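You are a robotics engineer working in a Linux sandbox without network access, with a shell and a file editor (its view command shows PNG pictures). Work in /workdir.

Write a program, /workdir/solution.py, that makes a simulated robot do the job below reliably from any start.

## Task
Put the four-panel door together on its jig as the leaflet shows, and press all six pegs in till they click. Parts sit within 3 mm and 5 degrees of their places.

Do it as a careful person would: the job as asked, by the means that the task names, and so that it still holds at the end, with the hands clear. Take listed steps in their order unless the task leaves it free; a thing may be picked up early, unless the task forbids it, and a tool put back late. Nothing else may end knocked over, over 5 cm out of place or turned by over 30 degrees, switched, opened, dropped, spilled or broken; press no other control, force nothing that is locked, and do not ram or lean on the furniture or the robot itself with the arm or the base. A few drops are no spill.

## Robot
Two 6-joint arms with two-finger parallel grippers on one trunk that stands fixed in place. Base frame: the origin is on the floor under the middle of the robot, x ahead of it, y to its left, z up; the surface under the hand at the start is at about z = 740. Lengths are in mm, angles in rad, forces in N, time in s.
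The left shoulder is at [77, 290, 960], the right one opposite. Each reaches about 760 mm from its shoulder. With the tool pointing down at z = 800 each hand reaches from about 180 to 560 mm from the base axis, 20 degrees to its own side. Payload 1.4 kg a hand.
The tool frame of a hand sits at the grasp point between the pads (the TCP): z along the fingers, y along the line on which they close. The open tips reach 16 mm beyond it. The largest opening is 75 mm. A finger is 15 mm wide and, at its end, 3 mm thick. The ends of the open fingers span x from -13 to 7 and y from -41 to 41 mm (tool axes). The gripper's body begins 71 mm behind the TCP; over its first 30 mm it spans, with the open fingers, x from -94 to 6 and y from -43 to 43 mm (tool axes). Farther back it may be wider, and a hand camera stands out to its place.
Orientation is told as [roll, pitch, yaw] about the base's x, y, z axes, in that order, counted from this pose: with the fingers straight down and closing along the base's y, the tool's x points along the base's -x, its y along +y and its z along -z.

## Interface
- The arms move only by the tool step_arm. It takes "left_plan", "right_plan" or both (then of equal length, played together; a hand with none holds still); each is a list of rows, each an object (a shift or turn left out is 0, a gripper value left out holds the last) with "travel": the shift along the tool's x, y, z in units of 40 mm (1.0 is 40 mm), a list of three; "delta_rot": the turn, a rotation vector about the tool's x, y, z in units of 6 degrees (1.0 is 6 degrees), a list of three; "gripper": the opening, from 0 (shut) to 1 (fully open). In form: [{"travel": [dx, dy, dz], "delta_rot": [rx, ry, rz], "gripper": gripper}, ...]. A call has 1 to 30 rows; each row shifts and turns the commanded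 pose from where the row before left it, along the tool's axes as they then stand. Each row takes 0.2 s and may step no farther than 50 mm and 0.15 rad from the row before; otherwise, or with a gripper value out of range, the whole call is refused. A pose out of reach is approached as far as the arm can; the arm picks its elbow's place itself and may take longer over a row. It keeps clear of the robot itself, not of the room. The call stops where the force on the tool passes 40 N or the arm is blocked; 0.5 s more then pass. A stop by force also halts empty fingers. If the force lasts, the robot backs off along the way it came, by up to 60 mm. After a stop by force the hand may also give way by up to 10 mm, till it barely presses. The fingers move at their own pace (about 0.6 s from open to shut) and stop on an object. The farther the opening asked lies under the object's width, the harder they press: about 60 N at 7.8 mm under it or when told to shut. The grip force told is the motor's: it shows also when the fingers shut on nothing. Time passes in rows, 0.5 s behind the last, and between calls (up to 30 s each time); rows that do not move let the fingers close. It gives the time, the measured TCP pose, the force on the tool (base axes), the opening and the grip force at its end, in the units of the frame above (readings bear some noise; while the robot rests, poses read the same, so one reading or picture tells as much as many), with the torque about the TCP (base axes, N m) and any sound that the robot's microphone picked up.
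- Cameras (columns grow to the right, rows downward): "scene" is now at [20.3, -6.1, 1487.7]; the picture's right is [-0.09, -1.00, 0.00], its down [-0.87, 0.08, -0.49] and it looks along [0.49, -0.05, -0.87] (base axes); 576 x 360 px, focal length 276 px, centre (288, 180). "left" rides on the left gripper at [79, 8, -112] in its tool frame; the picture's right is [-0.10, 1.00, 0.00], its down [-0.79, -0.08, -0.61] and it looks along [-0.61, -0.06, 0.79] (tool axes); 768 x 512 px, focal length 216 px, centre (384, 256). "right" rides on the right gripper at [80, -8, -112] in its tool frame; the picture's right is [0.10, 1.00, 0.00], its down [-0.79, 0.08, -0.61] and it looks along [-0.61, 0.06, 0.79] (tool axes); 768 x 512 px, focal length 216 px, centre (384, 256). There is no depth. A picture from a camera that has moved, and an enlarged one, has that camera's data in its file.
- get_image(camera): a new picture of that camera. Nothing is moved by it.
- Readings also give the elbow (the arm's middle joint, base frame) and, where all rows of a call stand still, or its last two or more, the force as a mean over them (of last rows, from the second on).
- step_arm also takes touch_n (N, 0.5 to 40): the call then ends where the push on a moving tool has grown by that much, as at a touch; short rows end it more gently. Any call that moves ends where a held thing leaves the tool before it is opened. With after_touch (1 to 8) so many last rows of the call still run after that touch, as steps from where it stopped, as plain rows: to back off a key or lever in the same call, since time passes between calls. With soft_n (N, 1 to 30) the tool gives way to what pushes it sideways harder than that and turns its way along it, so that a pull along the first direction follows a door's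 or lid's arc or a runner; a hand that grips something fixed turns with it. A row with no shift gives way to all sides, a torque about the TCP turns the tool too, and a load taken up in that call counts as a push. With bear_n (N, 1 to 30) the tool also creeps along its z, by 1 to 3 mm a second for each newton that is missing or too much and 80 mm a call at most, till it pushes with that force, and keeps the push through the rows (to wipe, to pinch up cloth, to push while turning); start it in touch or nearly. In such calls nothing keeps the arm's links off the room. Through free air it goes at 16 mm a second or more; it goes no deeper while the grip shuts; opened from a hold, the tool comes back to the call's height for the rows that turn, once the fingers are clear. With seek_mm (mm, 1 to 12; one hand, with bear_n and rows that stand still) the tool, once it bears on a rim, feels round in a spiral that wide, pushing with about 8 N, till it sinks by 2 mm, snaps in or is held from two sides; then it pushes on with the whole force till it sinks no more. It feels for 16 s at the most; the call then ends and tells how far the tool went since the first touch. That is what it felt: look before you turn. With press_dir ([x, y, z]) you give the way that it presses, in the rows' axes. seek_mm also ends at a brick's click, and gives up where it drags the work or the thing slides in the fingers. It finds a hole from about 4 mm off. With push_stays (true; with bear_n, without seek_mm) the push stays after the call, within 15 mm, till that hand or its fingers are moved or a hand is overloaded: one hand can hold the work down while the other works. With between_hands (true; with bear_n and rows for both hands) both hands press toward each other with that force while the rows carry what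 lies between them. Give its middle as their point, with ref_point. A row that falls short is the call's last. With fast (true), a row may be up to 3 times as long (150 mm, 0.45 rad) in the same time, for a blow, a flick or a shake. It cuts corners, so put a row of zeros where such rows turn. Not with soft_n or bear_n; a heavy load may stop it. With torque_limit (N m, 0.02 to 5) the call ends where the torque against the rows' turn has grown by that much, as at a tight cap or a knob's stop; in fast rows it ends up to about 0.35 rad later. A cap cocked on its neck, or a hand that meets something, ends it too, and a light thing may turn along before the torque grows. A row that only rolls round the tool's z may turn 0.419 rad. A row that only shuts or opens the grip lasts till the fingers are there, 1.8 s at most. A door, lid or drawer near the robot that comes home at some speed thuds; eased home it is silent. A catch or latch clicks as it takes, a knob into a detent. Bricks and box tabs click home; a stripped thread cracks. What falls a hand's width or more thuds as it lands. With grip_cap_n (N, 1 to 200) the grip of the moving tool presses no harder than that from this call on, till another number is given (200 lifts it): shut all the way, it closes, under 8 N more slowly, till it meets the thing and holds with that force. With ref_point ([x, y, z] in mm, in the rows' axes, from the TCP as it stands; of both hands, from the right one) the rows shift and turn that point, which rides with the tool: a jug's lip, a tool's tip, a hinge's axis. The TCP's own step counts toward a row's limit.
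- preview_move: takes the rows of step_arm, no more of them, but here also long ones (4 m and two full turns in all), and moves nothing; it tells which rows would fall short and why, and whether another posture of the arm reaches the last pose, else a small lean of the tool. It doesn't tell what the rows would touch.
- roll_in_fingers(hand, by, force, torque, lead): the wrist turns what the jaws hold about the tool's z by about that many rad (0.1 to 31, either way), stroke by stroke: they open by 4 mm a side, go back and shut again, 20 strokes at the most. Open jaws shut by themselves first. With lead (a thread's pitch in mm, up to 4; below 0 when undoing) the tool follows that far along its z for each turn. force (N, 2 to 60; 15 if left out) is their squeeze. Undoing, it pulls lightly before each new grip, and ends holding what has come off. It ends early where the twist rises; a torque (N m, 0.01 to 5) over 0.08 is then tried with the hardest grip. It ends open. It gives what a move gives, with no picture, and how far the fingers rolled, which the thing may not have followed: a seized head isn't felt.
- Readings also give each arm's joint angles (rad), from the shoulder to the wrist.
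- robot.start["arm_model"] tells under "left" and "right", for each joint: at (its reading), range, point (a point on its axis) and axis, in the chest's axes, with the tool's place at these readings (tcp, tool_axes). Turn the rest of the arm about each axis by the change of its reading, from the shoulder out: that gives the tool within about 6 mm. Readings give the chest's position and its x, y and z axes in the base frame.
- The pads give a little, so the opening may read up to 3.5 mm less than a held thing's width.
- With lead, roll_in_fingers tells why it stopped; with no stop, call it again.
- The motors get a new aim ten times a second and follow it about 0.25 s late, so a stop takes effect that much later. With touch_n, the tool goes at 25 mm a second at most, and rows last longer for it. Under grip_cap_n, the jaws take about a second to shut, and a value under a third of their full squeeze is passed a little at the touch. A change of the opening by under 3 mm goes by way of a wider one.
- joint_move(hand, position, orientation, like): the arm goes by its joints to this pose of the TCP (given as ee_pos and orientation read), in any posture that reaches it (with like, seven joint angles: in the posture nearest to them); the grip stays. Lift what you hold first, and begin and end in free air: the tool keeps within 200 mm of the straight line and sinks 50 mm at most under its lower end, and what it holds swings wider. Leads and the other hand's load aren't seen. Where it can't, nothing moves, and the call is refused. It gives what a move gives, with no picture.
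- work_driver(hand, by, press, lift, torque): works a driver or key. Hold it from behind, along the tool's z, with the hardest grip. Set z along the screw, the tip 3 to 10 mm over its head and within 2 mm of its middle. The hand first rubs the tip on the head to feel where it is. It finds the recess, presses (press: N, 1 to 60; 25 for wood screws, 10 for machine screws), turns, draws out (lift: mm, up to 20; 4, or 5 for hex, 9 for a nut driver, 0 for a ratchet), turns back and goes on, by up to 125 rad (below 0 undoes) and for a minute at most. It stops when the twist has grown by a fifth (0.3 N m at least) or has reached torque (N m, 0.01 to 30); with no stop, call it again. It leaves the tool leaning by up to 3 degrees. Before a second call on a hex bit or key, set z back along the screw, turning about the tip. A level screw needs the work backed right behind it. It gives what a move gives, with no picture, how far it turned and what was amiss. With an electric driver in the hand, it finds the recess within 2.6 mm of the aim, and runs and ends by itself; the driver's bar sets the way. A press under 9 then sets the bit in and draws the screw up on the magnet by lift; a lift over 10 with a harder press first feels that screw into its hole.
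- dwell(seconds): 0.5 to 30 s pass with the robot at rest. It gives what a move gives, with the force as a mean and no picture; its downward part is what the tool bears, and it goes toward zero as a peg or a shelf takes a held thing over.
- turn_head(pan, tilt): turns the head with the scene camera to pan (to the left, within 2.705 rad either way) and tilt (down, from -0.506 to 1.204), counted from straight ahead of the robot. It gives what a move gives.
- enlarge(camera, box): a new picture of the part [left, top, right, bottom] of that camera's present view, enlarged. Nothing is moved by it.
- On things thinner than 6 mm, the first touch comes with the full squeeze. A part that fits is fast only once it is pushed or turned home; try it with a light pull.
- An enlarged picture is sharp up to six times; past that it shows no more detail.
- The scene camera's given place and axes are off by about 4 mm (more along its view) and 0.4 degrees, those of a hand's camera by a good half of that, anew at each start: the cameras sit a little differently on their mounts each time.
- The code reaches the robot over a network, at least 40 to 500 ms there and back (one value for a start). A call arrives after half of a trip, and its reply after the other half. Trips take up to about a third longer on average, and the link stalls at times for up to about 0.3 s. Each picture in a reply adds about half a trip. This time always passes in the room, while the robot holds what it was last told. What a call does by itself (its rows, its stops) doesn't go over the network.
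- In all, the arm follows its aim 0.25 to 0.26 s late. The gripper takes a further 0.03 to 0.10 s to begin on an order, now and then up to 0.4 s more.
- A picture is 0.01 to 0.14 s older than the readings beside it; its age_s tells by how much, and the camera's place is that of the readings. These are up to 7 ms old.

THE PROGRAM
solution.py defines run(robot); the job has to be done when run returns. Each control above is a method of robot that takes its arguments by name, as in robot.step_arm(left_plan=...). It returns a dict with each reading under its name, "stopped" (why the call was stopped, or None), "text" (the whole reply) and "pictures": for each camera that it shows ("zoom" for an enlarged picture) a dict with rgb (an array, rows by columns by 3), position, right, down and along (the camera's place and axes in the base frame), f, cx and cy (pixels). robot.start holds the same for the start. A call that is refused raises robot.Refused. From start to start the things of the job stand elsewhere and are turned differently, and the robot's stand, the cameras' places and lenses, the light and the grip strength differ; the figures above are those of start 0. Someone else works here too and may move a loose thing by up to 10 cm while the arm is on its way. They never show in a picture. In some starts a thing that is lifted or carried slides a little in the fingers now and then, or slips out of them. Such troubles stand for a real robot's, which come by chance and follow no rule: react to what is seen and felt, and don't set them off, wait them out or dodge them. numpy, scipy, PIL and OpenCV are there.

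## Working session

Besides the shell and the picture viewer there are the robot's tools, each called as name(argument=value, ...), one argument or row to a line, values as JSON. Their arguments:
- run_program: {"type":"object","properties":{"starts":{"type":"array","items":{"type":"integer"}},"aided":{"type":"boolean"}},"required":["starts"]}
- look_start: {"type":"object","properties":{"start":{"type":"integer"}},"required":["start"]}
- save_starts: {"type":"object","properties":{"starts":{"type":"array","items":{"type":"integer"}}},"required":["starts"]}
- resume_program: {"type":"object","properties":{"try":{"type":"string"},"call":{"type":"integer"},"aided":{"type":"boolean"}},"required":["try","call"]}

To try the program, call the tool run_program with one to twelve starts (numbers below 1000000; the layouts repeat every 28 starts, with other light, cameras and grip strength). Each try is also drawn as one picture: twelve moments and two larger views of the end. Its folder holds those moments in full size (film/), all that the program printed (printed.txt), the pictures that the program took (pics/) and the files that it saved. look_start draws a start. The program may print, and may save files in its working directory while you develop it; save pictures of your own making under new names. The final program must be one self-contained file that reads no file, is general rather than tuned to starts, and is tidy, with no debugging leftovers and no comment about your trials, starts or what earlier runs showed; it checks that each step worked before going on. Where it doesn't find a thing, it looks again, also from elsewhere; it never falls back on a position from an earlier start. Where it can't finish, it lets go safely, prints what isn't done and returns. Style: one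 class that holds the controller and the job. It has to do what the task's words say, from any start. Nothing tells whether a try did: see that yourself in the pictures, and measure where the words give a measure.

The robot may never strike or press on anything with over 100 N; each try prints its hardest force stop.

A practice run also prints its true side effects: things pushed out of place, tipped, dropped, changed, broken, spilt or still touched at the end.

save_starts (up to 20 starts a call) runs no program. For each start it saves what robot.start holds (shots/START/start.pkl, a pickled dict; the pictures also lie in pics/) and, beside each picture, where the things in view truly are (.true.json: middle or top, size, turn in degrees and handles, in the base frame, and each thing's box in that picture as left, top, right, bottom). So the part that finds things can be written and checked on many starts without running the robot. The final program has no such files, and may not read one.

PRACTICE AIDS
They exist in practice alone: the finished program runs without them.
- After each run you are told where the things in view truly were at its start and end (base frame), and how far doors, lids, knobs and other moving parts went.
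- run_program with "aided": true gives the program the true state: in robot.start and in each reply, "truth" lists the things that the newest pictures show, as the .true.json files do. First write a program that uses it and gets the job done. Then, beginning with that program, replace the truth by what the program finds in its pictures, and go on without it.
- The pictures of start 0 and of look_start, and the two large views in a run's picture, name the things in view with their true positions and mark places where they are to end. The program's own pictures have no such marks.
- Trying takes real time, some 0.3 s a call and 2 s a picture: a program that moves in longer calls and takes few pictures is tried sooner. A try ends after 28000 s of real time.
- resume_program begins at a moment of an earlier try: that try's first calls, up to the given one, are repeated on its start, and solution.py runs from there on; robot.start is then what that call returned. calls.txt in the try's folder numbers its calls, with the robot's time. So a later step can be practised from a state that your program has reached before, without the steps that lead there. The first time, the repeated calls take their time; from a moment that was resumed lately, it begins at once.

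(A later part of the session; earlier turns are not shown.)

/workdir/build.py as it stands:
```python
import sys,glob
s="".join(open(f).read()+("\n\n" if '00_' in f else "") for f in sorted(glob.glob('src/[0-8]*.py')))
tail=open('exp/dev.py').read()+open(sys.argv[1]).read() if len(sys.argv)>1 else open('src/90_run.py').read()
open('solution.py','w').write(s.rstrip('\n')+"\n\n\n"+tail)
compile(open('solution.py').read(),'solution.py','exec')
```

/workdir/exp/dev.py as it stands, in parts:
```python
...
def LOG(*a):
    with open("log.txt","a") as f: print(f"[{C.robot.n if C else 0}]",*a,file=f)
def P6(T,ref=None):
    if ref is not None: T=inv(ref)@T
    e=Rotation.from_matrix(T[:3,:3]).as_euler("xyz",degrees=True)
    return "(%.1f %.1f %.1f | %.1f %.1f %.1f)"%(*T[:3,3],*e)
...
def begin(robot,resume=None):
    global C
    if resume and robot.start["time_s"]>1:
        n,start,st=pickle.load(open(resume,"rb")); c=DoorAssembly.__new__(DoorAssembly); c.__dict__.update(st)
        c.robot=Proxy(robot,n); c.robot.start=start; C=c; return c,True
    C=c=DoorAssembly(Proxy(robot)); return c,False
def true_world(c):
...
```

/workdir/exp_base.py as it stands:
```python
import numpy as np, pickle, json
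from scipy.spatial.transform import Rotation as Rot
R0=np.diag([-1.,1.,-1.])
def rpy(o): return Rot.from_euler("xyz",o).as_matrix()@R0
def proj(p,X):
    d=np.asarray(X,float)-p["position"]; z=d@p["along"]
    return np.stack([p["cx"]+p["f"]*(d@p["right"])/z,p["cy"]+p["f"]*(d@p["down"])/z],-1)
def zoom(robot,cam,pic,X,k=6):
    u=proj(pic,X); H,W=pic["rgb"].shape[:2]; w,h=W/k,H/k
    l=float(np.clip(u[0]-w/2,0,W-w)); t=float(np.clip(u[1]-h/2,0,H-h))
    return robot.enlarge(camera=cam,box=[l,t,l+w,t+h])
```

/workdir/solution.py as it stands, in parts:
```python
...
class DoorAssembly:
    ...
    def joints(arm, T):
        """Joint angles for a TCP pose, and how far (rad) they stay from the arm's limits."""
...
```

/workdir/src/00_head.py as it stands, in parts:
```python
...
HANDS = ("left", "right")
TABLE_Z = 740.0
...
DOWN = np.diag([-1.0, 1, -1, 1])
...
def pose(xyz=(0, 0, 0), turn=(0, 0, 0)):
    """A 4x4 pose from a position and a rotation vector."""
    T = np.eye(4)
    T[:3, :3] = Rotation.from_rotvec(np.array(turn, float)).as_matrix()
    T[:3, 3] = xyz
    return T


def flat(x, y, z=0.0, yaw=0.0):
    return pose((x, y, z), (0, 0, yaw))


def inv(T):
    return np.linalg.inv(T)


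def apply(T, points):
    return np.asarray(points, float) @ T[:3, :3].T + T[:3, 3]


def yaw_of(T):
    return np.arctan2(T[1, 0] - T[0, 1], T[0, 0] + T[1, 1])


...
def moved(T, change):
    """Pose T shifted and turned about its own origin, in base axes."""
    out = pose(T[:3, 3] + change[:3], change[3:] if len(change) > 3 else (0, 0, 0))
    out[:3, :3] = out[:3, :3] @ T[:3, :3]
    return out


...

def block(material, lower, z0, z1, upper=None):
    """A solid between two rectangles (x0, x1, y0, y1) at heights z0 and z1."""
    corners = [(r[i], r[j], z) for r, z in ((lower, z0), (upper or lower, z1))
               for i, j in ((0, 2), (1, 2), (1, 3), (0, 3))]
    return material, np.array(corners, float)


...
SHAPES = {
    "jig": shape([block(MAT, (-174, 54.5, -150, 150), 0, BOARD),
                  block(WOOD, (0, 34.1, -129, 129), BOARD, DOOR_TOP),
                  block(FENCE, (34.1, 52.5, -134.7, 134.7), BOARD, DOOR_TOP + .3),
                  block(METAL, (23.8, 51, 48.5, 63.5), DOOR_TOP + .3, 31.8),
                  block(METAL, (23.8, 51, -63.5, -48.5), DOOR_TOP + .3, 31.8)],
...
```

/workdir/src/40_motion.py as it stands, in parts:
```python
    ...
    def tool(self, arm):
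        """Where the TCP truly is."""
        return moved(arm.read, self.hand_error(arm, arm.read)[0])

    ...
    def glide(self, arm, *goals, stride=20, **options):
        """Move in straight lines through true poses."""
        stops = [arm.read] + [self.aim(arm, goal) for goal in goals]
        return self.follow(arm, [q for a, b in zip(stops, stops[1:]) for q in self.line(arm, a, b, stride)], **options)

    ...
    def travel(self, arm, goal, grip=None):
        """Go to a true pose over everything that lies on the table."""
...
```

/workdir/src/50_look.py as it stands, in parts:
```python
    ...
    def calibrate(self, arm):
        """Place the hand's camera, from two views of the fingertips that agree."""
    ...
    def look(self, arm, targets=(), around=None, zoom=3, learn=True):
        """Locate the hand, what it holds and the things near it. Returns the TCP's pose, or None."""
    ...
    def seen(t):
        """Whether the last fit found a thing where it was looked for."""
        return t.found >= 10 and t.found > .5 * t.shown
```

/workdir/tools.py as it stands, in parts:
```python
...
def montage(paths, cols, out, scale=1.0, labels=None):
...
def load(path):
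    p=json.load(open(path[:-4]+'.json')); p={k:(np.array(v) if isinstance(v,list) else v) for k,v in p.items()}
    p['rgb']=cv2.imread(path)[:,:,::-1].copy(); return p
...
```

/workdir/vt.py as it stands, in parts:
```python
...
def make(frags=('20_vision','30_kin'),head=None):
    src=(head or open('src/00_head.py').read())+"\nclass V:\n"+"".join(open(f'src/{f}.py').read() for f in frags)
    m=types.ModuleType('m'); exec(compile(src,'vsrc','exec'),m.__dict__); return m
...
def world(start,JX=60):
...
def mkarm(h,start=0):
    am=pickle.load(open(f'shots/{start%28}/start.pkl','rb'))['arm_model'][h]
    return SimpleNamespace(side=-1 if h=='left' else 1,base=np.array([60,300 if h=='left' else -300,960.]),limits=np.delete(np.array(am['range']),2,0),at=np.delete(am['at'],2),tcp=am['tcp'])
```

View /workdir/start0/pics/000_scene.png

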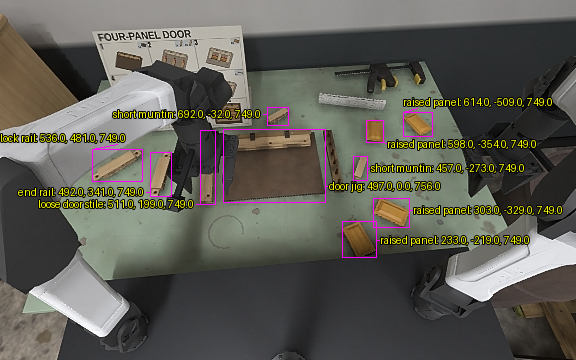

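```bash
cd /workdir && cat exp/e8.py; ls runs/018_start0 runs/018_start0/* | head -60; ls tmp; python3 - <<'E'
import pickle,json
d=pickle.load(open('shots/0/start.pkl','rb'))
print(d['arm_model']['left']['range'])
for t in json.load(open('shots/0/pics/000_scene.true.json'))['things']: print(t)
E
```

```text
def run(robot):
    c,res=begin(robot,"/workdir/runs/017_start0/cp_a.pkl"); a=c.arms["left"]
    if not res:
        true_world(c)
        for b in c.arms.values(): c.calibrate(b)
        part=next(t for t in c.things if getattr(t,"name","")=="lock rail")
        if np.cos(yaw_of(part.pose))<0: part.pose=part.pose@flat(0,0,0,np.pi)
        g=grasp_at(-8,0,0,.4,4)
        c.travel(a,moved(part.pose@g,[0,0,70]),grip=55); c.look(a,[part])
        c.glide(a,moved(part.pose@g,[0,0,22])); c.look(a,[part]); 
        c.glide(a,part.pose@g,stride=10); LOG("settle",c.settle(a,part.pose@g,1.5,3)); 
        c.set_grip(a,0,grip_cap_n=20); LOG("width",a.width,a.force); T=c.look(a,[part]); LOG("part",P6(part.pose),"tool",P6(T@inv(g),part.pose))
        a.held=part; part.rides=True; a.grasp=inv(T)@part.pose
        c.travel(a,c.jig.pose@flat(-105,0,35)@inv(a.grasp)); c.look(a)
        checkpoint(c,"a")
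    J=c.jig.pose; part=a.held
    goal=lambda x,y,yaw,z=-2: J@flat(x,y,BOARD+z,np.radians(yaw))@flat(-76.7,0)@inv(a.grasp)
    def st(tag,look=True,learn=False):
        if look: c.look(a,learn=learn)
        LOG(tag,"in jig",P6(part.pose,J),"tip",apply(inv(J)@part.pose,[76.7,0,9]),"read",P6(c.tool(a)@a.grasp,J),a.width,((c.joints(a,a.command)[0]-a.q)*1000).round().tolist())
    c.glide(a,goal(-22,3,8,7)); st("hover",learn=True)
    c.glide(a,goal(-17,3,8,-5),stride=5,free=False)
    c.glide(a,goal(8,3,8),stride=4,free=False)
    c.glide(a,goal(8,-6,8),goal(12,-5,2),goal(18,-3,0),goal(27,0,0),stride=3,free=False); st("home")
    for x,y,yaw,z in ((45,0,0,-12),(18,0,0,-2),(18,12,0,-2),(18,-12,0,-2),(18,0,0,-2),(18,0,7,-2),(18,0,-7,-2),(10,0,0,-2),(10,12,0,-2),(10,-12,0,-2),(18,0,0,8),(30,0,0,-4),(22,0,0,0)):
        c.glide(a,goal(x,y,yaw,z),stride=4,free=False); c.look(a,around=apply(J,[-30,0,18]),zoom=2,learn=False); st((x,y,yaw,z),False)
    c.set_grip(a,44); a.held=None; part.rides=False; T=inv(J)@part.pose; part.pose=J@flat(T[0,3],T[1,3],BOARD,yaw_of(T))
    c.glide(a,moved(c.tool(a),[0,0,30]),moved(c.tool(a),[-30,0,60])); c.look(a,[part],around=apply(J,[-50,0,18]),zoom=2.5); LOG("in jig",P6(part.pose,J))
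    c.travel(a,J@pose((0,0,90),(0,0,0))@pose(turn=(0,-.45,0))@DOWN,grip=75); c.look(a,[part],around=apply(J,[-20,0,18]),zoom=5); LOG("in jig",P6(part.pose,J))
runs/018_start0/calls.txt
runs/018_start0/film.png
runs/018_start0/joints.txt
runs/018_start0/log.txt
runs/018_start0/printed.txt
runs/018_start0/solution.py
runs/018_start0/v0024_0.jpg
runs/018_start0/v0028_0.jpg
runs/018_start0/v0031_0.jpg
runs/018_start0/v0031_1.jpg
runs/018_start0/v0034_0.jpg
runs/018_start0/v0034_1.jpg
runs/018_start0/v0037_0.jpg
runs/018_start0/v0037_1.jpg
runs/018_start0/v0040_0.jpg
runs/018_start0/v0040_1.jpg
runs/018_start0/v0043_0.jpg
runs/018_start0/v0043_1.jpg
runs/018_start0/v0046_0.jpg
runs/018_start0/v0046_1.jpg
runs/018_start0/v0049_0.jpg
runs/018_start0/v0049_1.jpg
runs/018_start0/v0052_0.jpg
runs/018_start0/v0052_1.jpg
runs/018_start0/v0055_0.jpg
runs/018_start0/v0055_1.jpg
runs/018_start0/v0058_0.jpg
runs/018_start0/v0058_1.jpg
runs/018_start0/v0061_0.jpg
runs/018_start0/v0061_1.jpg
runs/018_start0/v0064_0.jpg
runs/018_start0/v0064_1.jpg
runs/018_start0/v0067_0.jpg
runs/018_start0/v0067_1.jpg
runs/018_start0/v0071_0.jpg
runs/018_start0/v0071_1.jpg
runs/018_start0/v0074_0.jpg
runs/018_start0/v0074_1.jpg

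runs/018_start0:
calls.txt
film
film.png
joints.txt
log.txt
pics
printed.txt
solution.py
v0024_0.jpg
v0028_0.jpg
v0031_0.jpg
v0031_1.jpg
v0034_0.jpg
v0034_1.jpg
v0037_0.jpg
v0037_1.jpg
v0040_0.jpg
v0040_1.jpg
v0043_0.jpg
v0043_1.jpg
cal.pkl
cal2.pkl
groups.pkl
m.png
m1.png
m2.png
[[-2.58309, 3.01942], [-1.53589, 2.05949], [0.0, 0.0], [0.03491, 3.05433], [-1.53589, 1.53589], [0.03491, 3.10669], [-2.05949, 2.05949]]
{'name': 'end rail', 'centre': [548.0, 275.0, 749.0], 'size': [34.0, 154.0, 18.0], 'yaw': -92.0, 'tilt': 0, 'foot_top_z': [740.0, 758.0]}
{'name': 'lock rail', 'centre': [536.0, 481.0, 749.0], 'size': [34.0, 154.0, 18.0], 'yaw': 36.0, 'tilt': 0, 'foot_top_z': [740.0, 758.0], 'box': [92, 149, 142, 181]}
{'name': 'end rail', 'centre': [492.0, 341.0, 749.0], 'size': [34.0, 154.0, 18.0], 'yaw': -97.0, 'tilt': 0, 'foot_top_z': [740.0, 758.0], 'box': [150, 152, 171, 196]}
{'name': 'short muntin', 'centre': [692.0, -32.0, 749.0], 'size': [89.0, 22.0, 18.0], 'yaw': 122.0, 'tilt': 0, 'foot_top_z': [740.0, 758.0], 'box': [267, 107, 288, 125]}
{'name': 'raised panel', 'centre': [233.0, -219.0, 749.0], 'size': [89.0, 55.0, 18.0], 'yaw': 17.0, 'tilt': 0, 'foot_top_z': [740.0, 758.0], 'box': [342, 221, 376, 257]}
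{'name': 'raised panel', 'centre': [598.0, -354.0, 749.0], 'size': [89.0, 55.0, 18.0], 'yaw': -12.0, 'tilt': 0, 'foot_top_z': [740.0, 758.0], 'box': [366, 120, 383, 142]}
{'name': 'short muntin', 'centre': [457.0, -273.0, 749.0], 'size': [89.0, 22.0, 18.0], 'yaw': -28.0, 'tilt': 0, 'foot_top_z': [740.0, 758.0], 'box': [353, 156, 367, 180]}
{'name': 'raised panel', 'centre': [303.0, -329.0, 749.0], 'size': [89.0, 55.0, 18.0], 'yaw': 56.0, 'tilt': 0, 'foot_top_z': [740.0, 758.0], 'box': [373, 198, 409, 227]}
{'name': 'raised panel', 'centre': [614.0, -509.0, 749.0], 'size': [89.0, 55.0, 18.0], 'yaw': 23.0, 'tilt': 0, 'foot_top_z': [740.0, 758.0], 'box': [403, 112, 432, 136]}
{'name': 'loose door stile', 'centre': [511.0, 199.0, 749.0], 'size': [258.0, 34.0, 18.0], 'yaw': 180.0, 'tilt': 0, 'foot_top_z': [740.0, 758.0], 'box': [200, 130, 215, 204]}
{'name': 'walnut peg', 'centre': [406.0, -194.0, 761.0], 'size': [8.0, 8.0, 34.0], 'yaw': -90.0, 'tilt': 0, 'foot_top_z': [744.0, 778.0]}
{'name': 'walnut peg', 'centre': [442.0, -194.0, 761.0], 'size': [8.0, 8.0, 34.0], 'yaw': -90.0, 'tilt': 0, 'foot_top_z': [744.0, 778.0]}
{'name': 'walnut peg', 'centre': [478.0, -194.0, 761.0], 'size': [8.0, 8.0, 34.0], 'yaw': -90.0, 'tilt': 0, 'foot_top_z': [744.0, 778.0]}
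{'name': 'walnut peg', 'centre': [514.0, -194.0, 761.0], 'size': [8.0, 8.0, 34.0], 'yaw': -90.0, 'tilt': 0, 'foot_top_z': [744.0, 778.0]}
{'name': 'door jig', 'centre': [497.0, 0.0, 756.0], 'size': [300.0, 229.0, 33.0], 'yaw': -90.0, 'tilt': 0, 'foot_top_z': [740.0, 773.0], 'box': [223, 129, 325, 202]}
```

```bash
cd /workdir && python3 - <<'E'
s=open('src/00_head.py').read()
s=s.replace('''def block(material''','''def grasp_pose(x, y, yaw, tilt, clear=3.5):
    """The TCP over (x, y), the fingers leaning by tilt toward yaw, their tips clear of z = 0."""
    z = clear + 16 * np.cos(tilt) + max(6.5 * np.sin(tilt), -5 * np.sin(tilt))
    return flat(x, y, z, yaw) @ pose(turn=(0, -tilt, 0)) @ DOWN


def grasps(width, heading, offsets):
    """The ways to grip a part across its width, and what each costs."""
    table = [(d, heading + turn, tilt) for d in offsets for turn in (0, np.pi) for tilt in np.arange(-.4, .85, .1)]
    return SimpleNamespace(
        width=width, cost=np.array([abs(d - offsets[0]) / 30 + (tilt - .3) ** 2 * 4 for d, _, tilt in table]),
        poses=np.array([grasp_pose(d * np.cos(yaw), d * np.sin(yaw), yaw, tilt) for d, yaw, tilt in table]))


def block(material''')
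s+='''
GRASPS = {"rail": grasps(33.7, 0, (-8, 10, -25, 28, -42)), "stile": grasps(34.1, np.pi / 2, (0, -30, -56, 30, 56)),
          "panel": grasps(54.7, np.pi / 2, (0, -12, 12, -24)), "muntin": grasps(21.7, np.pi / 2, (0, -14, 14, -27))}
'''
open('src/00_head.py','w').write(s)
E
cat > t10.py <<'E'
from vt import *
arms={h:mkarm(h) for h in HANDS}
def pts(w):
    f=[(x,s*(w/2+t),z,0) for s in(-1,1) for x,z,t in((6.5,13,3.5),(-5,13,3.5),(6.5,13,0),(-5,13,0),(6.5,0,5),(-18,0,5),(6.5,-20,10),(-35,-20,10))]
    b=[(x,s*y,z,8) for s in(-1,0,1) for x,y,z in((98,28,-97),(113,28,-117),(60,28,-85),(-94,43,-71),(6,43,-71))]
    return np.array(f+b,float)
def clearance(poses,w,things):
    p=pts(w); P=np.einsum('nij,mj->nmi',poses[:,:3,:3],p[:,:3])+poses[:,None,:3,3]
    gap=P[...,2]-TABLE_Z
    for t in things:
        pl=SHAPES[t.kind].planes@inv(t.pose)
        gap=np.minimum(gap,(np.einsum('nmi,bfi->nmbf',P,pl[...,:3])+pl[...,3]).max(-1).min(-1))
    return (gap-p[:,3]).min(1)
for s in range(28):
    W=world(s); out=[]
    for t in W:
        if t.kind in GRASPS:
            g=GRASPS[t.kind]; T=t.pose@g.poses
            cl=clearance(T,min(g.width+14,75),[o for o in W if o is not t])
            r=np.array([V.joints(a,T)[1] for a in arms.values()]); r[:,cl<3]=-9
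            if r.max()<.15: out.append("%s(%d,%d,%d) r=%.2f R=%d"%(t.kind,*t.pose[:2,3],np.degrees(yaw_of(t.pose)),r.max(),min(np.linalg.norm(t.pose[:2,3]-a.base[:2]) for a in arms.values())))
    print(s,W[0].pose[:2,3],out)
E
python3 t10.py
```

```text
0 [557.   0.] ['muntin(692,-32,-148) r=-0.47 R=686']
1 [557. -50.] ['muntin(671,-64,170) r=-0.34 R=654', 'panel(656,-540,117) r=-0.04 R=642']
2 [557.   0.] ['rail(600,466,124) r=0.02 R=564']
3 [557.   0.] ['muntin(703,-68,22) r=-0.61 R=683']
4 [557.   0.] ['panel(642,-237,176) r=-0.26 R=585', 'panel(664,-490,180) r=-0.42 R=633']
5 [557.   0.] ['panel(738,-99,176) r=-0.83 R=707']
6 [557.   0.] []
7 [557.   0.] ['muntin(680,-11,170) r=-0.42 R=684', 'panel(586,-437,-26) r=0.04 R=543']
8 [557. 100.] []
9 [557.   0.] ['muntin(669,-36,134) r=-0.01 R=663']
10 [557.  50.] ['rail(563,532,-76) r=-0.03 R=553']
11 [607.  50.] ['rail(697,386,90) r=-0.66 R=642', 'panel(750,-45,-31) r=-0.58 R=735', 'panel(662,-333,20) r=-0.13 R=602']
12 [557.   0.] []
13 [607. -50.] ['panel(584,-365,175) r=0.05 R=528', 'panel(721,-553,104) r=-0.25 R=707']
14 [607.   0.] ['panel(734,-41,10) r=-0.83 R=722']
15 [557.   0.] ['muntin(651,-297,176) r=-0.37 R=591']
16 [557.   0.] []
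17 [557.   0.] ['muntin(727,-73,-167) r=-0.80 R=704']
18 [ 557. -100.] []
19 [557. 100.] ['rail(575,608,-53) r=-0.40 R=600', 'muntin(718,133,81) r=-0.12 R=678']
20 [557.  50.] ['rail(579,470,104) r=-0.06 R=546']
21 [ 557. -100.] ['muntin(593,-383,178) r=0.01 R=539']
22 [557.   0.] []
23 [557.   0.] ['panel(633,-280,156) r=0.14 R=573', 'muntin(667,44,-148) r=-0.03 R=658', 'panel(644,-448,-5) r=-0.38 R=602']
24 [557.   0.] []
25 [557.   0.] ['muntin(637,-291,164) r=-0.08 R=577']
26 [557.   0.] []
27 [ 557. -100.] ['muntin(757,-223,-21) r=-0.65 R=701', 'panel(558,-628,-43) r=-0.33 R=596']
```

```bash
cd /workdir
cat > exp/e9.py <<'E'
def poke(arm,p,lean,roll):
    az=np.arctan2(*(p[:2]-arm.base[:2])[::-1])
    T=flat(0,0,0,az)@pose(turn=(0,-lean,0))@DOWN@flat(0,0,0,roll)
    tips=apply(T,[(x,y,16) for x in(-5,6.5) for y in(-3.2,3.2)])
    T[:3,3]=p-np.r_[tips[:,:2].mean(0),tips[:,2].min()]
    return T
def run(robot):
    c,res=begin(robot); a=c.arms["right"]
    true_world(c); c.calibrate(a)
    c.travel(a,c.jig.pose@grasp_pose(-90,-90,0,.4,100),grip=0); c.look(a)
    part=max([t for t in c.things if t.kind in("muntin","panel") and t.pose[1,3]>-300],key=lambda t:t.pose[0,3])
    def best(p,top):
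        off=inv(a.read)@c.tool(a)
        for lean in np.arange(.2,1.1,.05):
            for roll in (0,.8,-.8,1.3,-1.3,1.57,-1.57):
                T=poke(a,p,lean,roll); r=c.joints(a,T@inv(off))[1]
                low=apply(T,[(x,s*y,z) for s in(-1,1) for x,y,z in((98,28,-97),(113,28,-117),(-94,43,-71),(6,43,-71))])[:,2].min()-740
                if r>.1 and low>top: return lean,roll
    def see(tag):
        c.look(a,[part]); LOG(tag,P6(part.pose),"tip",apply(c.tool(a),[0,0,16]),a.force)
    for depth,d in ((6,(0,-40)),(14,(0,-40))):
        p=part.pose[:3,3]+(0,0,17.8); lr=best(p,45); LOG("lean roll",lr)
        P=lambda d:poke(a,p+d,*lr)
        c.travel(a,P((0,0,45))); see("hover"); p=part.pose[:3,3]+(0,0,17.8)
        c.glide(a,P((0,0,12))); see("near"); p=part.pose[:3,3]+(0,0,17.8)
        c.glide(a,P((0,0,-depth)),stride=5,free=False); see("press")
        old=part.pose
        c.glide(a,P((*d,-depth)),stride=5,free=False); 
        part.pose=moved(old,np.r_[d,0]); see("dragged")
        if not c.seen(part): part.pose=old; see("stay?")
        c.glide(a,P((*d,25)),stride=10,free=False); see("up")
E
python3 build.py exp/e9.py
```

```text
(no output)
```

run_program(
  starts=[0,5],
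)

```text
start 0: the program ran to its end; ended at 41 s after 27 calls; force stops 0; side effects: none; picture: runs/019_start0/film.png
truly, at the start (base frame, mm): end rail middle [548.0, 275.0, 749.0], turned -92.0 degrees; lock rail middle [536.0, 481.0, 749.0], turned 36.0 degrees; end rail middle [492.0, 341.0, 749.0], turned -97.0 degrees; short muntin middle [692.0, -32.0, 749.0], turned 122.0 degrees; raised panel middle [233.0, -219.0, 749.0], turned 17.0 degrees; raised panel middle [598.0, -354.0, 749.0], turned -12.0 degrees; short muntin middle [457.0, -273.0, 749.0], turned -28.0 degrees; raised panel middle [303.0, -329.0, 749.0], turned 56.0 degrees; raised panel middle [614.0, -509.0, 749.0], turned 23.0 degrees; loose door stile middle [511.0, 199.0, 749.0], turned 180.0 degrees; walnut peg middle [406.0, -194.0, 761.0], turned -90.0 degrees; walnut peg middle [442.0, -194.0, 761.0], turned -90.0 degrees; walnut peg middle [478.0, -194.0, 761.0], turned -90.0 degrees; walnut peg middle [514.0, -194.0, 761.0], turned -90.0 degrees; door jig middle [497.0, 0.0, 756.0], turned -90.0 degrees
truly, at the end (base frame, mm): end rail middle [548.0, 275.0, 749.0], turned -92.0 degrees; lock rail middle [536.0, 481.0, 749.0], turned 36.0 degrees; end rail middle [492.0, 341.0, 749.0], turned -97.0 degrees; short muntin middle [697.0, -70.0, 749.0], turned 120.0 degrees; raised panel middle [233.0, -219.0, 749.0], turned 17.0 degrees; raised panel middle [598.0, -354.0, 749.0], turned -12.0 degrees; short muntin middle [457.0, -273.0, 749.0], turned -28.0 degrees; raised panel middle [303.0, -329.0, 749.0], turned 56.0 degrees; raised panel middle [614.0, -509.0, 749.0], turned 23.0 degrees; loose door stile middle [511.0, 199.0, 749.0],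 turned 180.0 degrees; walnut peg middle [406.0, -194.0, 761.0], turned -90.0 degrees; walnut peg middle [442.0, -194.0, 761.0], turned -90.0 degrees; walnut peg middle [478.0, -194.0, 761.0], turned -90.0 degrees; walnut peg middle [514.0, -194.0, 761.0], turned -90.0 degrees; walnut peg middle [550.0, -194.0, 761.0], turned -90.0 degrees; walnut peg middle [586.0, -194.0, 761.0], turned -90.0 degrees

start 5: the program ran to its end; ended at 50 s after 29 calls; force stops 0; side effects: none; picture: runs/019_start5/film.png
truly, at the start (base frame, mm): end rail middle [526.0, 265.0, 749.0], turned 97.0 degrees; lock rail middle [314.0, 350.0, 749.0], turned -14.0 degrees; end rail middle [516.0, 338.0, 749.0], turned -91.0 degrees; short muntin middle [507.0, -246.0, 749.0], turned -30.0 degrees; raised panel middle [489.0, -344.0, 749.0], turned 4.0 degrees; raised panel middle [274.0, -337.0, 749.0], turned -135.0 degrees; short muntin middle [293.0, -110.0, 749.0], turned -60.0 degrees; raised panel middle [523.0, -521.0, 749.0], turned -4.0 degrees; raised panel middle [738.0, -99.0, 749.0], turned 86.0 degrees; loose door stile middle [511.0, 199.0, 749.0], turned 180.0 degrees; walnut peg middle [406.0, -194.0, 761.0], turned -90.0 degrees; walnut peg middle [442.0, -194.0, 761.0], turned -90.0 degrees; walnut peg middle [478.0, -194.0, 761.0], turned -90.0 degrees; walnut peg middle [514.0, -194.0, 761.0], turned -90.0 degrees; walnut peg middle [550.0, -194.0, 761.0], turned -90.0 degrees; door jig middle [497.0, 0.0, 756.0], turned -90.0 degrees
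truly, at the end (base frame, mm): end rail middle [526.0, 265.0, 749.0], turned 97.0 degrees; lock rail middle [314.0, 350.0, 749.0], turned -14.0 degrees; end rail middle [516.0, 338.0, 749.0], turned -91.0 degrees; short muntin middle [507.0, -246.0, 749.0], turned -30.0 degrees; raised panel middle [489.0, -344.0, 749.0], turned 4.0 degrees; raised panel middle [274.0, -337.0, 749.0], turned -135.0 degrees; short muntin middle [293.0, -110.0, 749.0], turned -60.0 degrees; raised panel middle [523.0, -521.0, 749.0], turned -4.0 degrees; raised panel middle [738.0, -97.0, 749.0], turned 86.0 degrees; loose door stile middle [511.0, 199.0, 749.0], turned 180.0 degrees; walnut peg middle [406.0, -194.0, 761.0], turned -90.0 degrees; walnut peg middle [442.0, -194.0, 761.0], turned -90.0 degrees; walnut peg middle [478.0, -194.0, 761.0], turned -90.0 degrees; walnut peg middle [514.0, -194.0, 761.0], turned -90.0 degrees; walnut peg middle [550.0, -194.0, 761.0], turned -90.0 degrees; walnut peg middle [586.0, -194.0, 761.0], turned -90.0 degrees
```

```bash
cd /workdir && cat runs/019_start0/log.txt runs/019_start5/log.txt; python3 - <<'E'
from tools import *
f=sorted(glob.glob('runs/019_start0/v*.jpg'))[1:7]+sorted(glob.glob('runs/019_start5/v*.jpg'))[1:7]
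montage(f,4,'tmp/m.png',.5,[x[-11:-6] for x in f])
E
```

```text
[4] eyes 1 [[ 2.8  2.4 -0.9]
 [ 2.9  2.4 -0.9]]
[7] look right ok [ 2.8 -8.9 -5.3] [-2.7  3.5  0.9] ji:475/492 ra:90/90 mu:46/46 pa:77/106 mu:92/95 st:133/138
[7] lean roll (np.float64(0.7), 1.57)
[9] look right ok [ 1.2  4.7 -6.2] [-1.3  2.  -2.3] ji:137/229 ra:52/55 mu:83/97
[9] hover (694.4 -30.8 740.0 | 0.0 0.0 -148.3) tip [692.9 -31.2 797.7] [-3.3 -1.3  0.5]
[11] look right ok [ 0.7  0.7 -1.4] [-0.3 -0.1 -0.1] ji:116/201 ra:30/38 mu:61/67
[11] near (693.9 -31.5 740.0 | 0.0 0.0 -148.1) tip [695.3 -32.8 770.8] [-1.1 -1.3  0.5]
[13] look right ok [-0.2 -0.   0. ] [-0.  -0.  -0.1] ji:108/189 ra:17/21 mu:58/60
[13] press (694.2 -31.4 740.0 | 0.0 0.0 -148.0) tip [696.8 -32.5 759.4] [-0.2  0.2  0.8]
[15] look right ok [ 0.8  1.4 -0.8] [-0.2  0.1 -0.1] ji:88/152 ra:27/29 mu:43/64
[15] dragged (704.7 -63.8 740.0 | 0.0 0.0 -149.2) tip [700.1 -67.2 758.8] [ 2.1  1.2 -0.4]
[17] look right ok [-0.1 -1.  -1.7] [-0.7 -0.   0. ] ji:110/172 ra:50/50 mu:50/80 pa:16/23
[17] up (699.1 -55.5 740.0 | 0.0 0.0 -148.5) tip [694.1 -73.7 779. ] [ 2.1  0.5 -1.4]
[17] lean roll (np.float64(0.6499999999999999), 1.57)
[19] look right ok [-0.1 -3.7  0.1] [-0.4 -0.2 -0.3] ji:130/188 ra:50/52 mu:91/97
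[19] hover (695.4 -49.1 740.0 | 0.0 0.0 -148.3) tip [700.4 -61.9 806.4] [-3.7 -1.7 -0.1]
[21] look right ok [ 0.3 -1.3  0.5] [-0.3 -0.1 -0.2] ji:132/189 ra:48/50 mu:69/73
[21] near (695.4 -48.9 740.0 | 0.0 0.0 -148.1) tip [698.7 -50.8 777.6] [-0.7 -0.4 -0.3]
[23] look right ok [0.1 0.6 0.9] [-0.  0. -0.] ji:98/164 ra:32/34 mu:55/59
[23] press (698.1 -46.7 740.0 | 0.0 0.0 -148.2) tip [701.2 -47.5 758.5] [-0.2 -0.5  1.3]
[25] look right ok [ 0.9  1.5 -0.9] [-0.1 -0.   0.2] ji:89/147 ra:37/38 mu:39/58
[25] dragged (704.9 -79.9 740.0 | 0.0 0.0 -150.1) tip [703.  -79.1 758.3] [3.2 1.5 0.9]
[27] look right ok [ 0.2 -0.1 -0.6] [-0.  -0.1 -0.2] ji:115/161 ra:50/52 mu:48/78 pa:38/43
[27] up (702.6 -76.2 740.0 | 0.0 0.0 -150.2) tip [696.4 -89.6 780.9] [ 1.8 -0.5 -1.6]
[4] eyes 1 [[-0.3 -0.1 -1. ]
 [-0.3  0.  -0.9]]
[7] look right ok [ 1.5  1.1 -0.3] [-0.8 -1.1 -2.5] ji:448/461 ra:85/87 mu:84/93 pa:85/106 pa:15/15 st:111/135
[7] lean roll (np.float64(0.8499999999999999), 1.57)
[9] look right ok [ 0.2  0.6 -0.7] [ 1.  -0.9 -0.7] ji:9/36 ra:18/18 pa:106/106
[9] hover (739.3 -99.6 740.0 | 0.0 0.0 175.0) tip [740.5 -96.7 814.8] [-1.   0.   1.1]
[11] look right ok [-0.5  1.9 -0.2] [-0.2 -0.1 -0.1] ji:16/41 ra:16/17 pa:75/77
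[11] near (738.9 -98.8 740.0 | 0.0 0.0 175.0) tip [ 737.1 -100.   770.8] [-3.6 -0.3  1.3]
[13] look right ok [-0.1  0.4 -0.8] [-0.1  0.  -0. ] ji:15/44 ra:18/31 pa:64/71
[13] press (739.7 -98.1 740.0 | 0.0 0.0 174.9) tip [741.7 -99.2 759.4] [ 0.9 -0.4 -0.5]
[15] look right FAIL [-0.4  0.5  0.4] [ 1.9  0.9 -0. ] ji:5/29 ra:20/31 pa:28/68
[15] dragged (739.7 -138.1 740.0 | 0.0 0.0 174.9) tip [ 741.6 -136.9  757.5] [ 0.1 -0.2 -0.8]
[16] look right ok [-0.8 -0.1 -1. ] [-0.1  0.1  0. ] ji:8/29 ra:19/31 pa:92/94
[16] stay? (739.3 -97.9 740.0 | 0.0 0.0 174.9) tip [ 740.8 -137.   756.4] [ 0.1 -0.2 -0.8]
[18] look right ok [-0.6  0.4 -1. ] [-0.   0.   0.1] ji:11/38 ra:16/16 pa:100/100
[18] up (739.5 -97.8 740.0 | 0.0 0.0 174.9) tip [ 734.2 -139.9  770.4] [ 2.2  0.2 -1. ]
[18] lean roll (np.float64(0.8499999999999999), 1.57)
[20] look right ok [ 1.8 -4.   1.3] [-0.1 -0.1 -0.2] ji:19/49 ra:17/18 pa:106/106
[20] hover (739.1 -97.0 740.0 | 0.0 0.0 175.4) tip [ 740.3 -101.1  804.6] [-1.5 -0.6  0.6]
[22] look right ok [-0.4 -0.1 -0.3] [-0.  0. -0.] ji:18/46 ra:17/18 pa:74/77
[22] near (738.9 -96.4 740.0 | 0.0 0.0 175.5) tip [737.3 -99.5 767.5] [-1.2  0.  -0.3]
[24] look right ok [0.4 0.1 0.6] [-0. -0. -0.] ji:13/35 ra:17/28 pa:62/70
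[24] press (739.1 -96.2 740.0 | 0.0 0.0 175.5) tip [745.5 -96.8 758.6] [-3.2 -0.7  1.5]
[26] look right FAIL [0.4 0.3 0.2] [ 0.9  0.  -0.1] ra:17/28 pa:25/67
[26] dragged (739.1 -136.2 740.0 | 0.0 0.0 175.5) tip [ 746.9 -133.6  758.7] [-0.1  0.4  1.3]
[27] look right ok [ 0.2  0.3 -0.1] [ 0.  -0.1 -0. ] ra:17/28 pa:91/94
[27] stay? (739.5 -97.2 740.0 | 0.0 0.0 175.2) tip [ 747.2 -133.3  758.7] [-0.1  0.4  1.3]
[29] look right ok [ 0.1  0.5 -0.4] [-0.1  0.  -0.1] ji:11/38 ra:17/17 pa:103/103
[29] up (739.8 -97.7 740.0 | 0.0 0.0 175.0) tip [ 736.4 -137.2  775.9] [ 2.7  0.3 -0.6]
```

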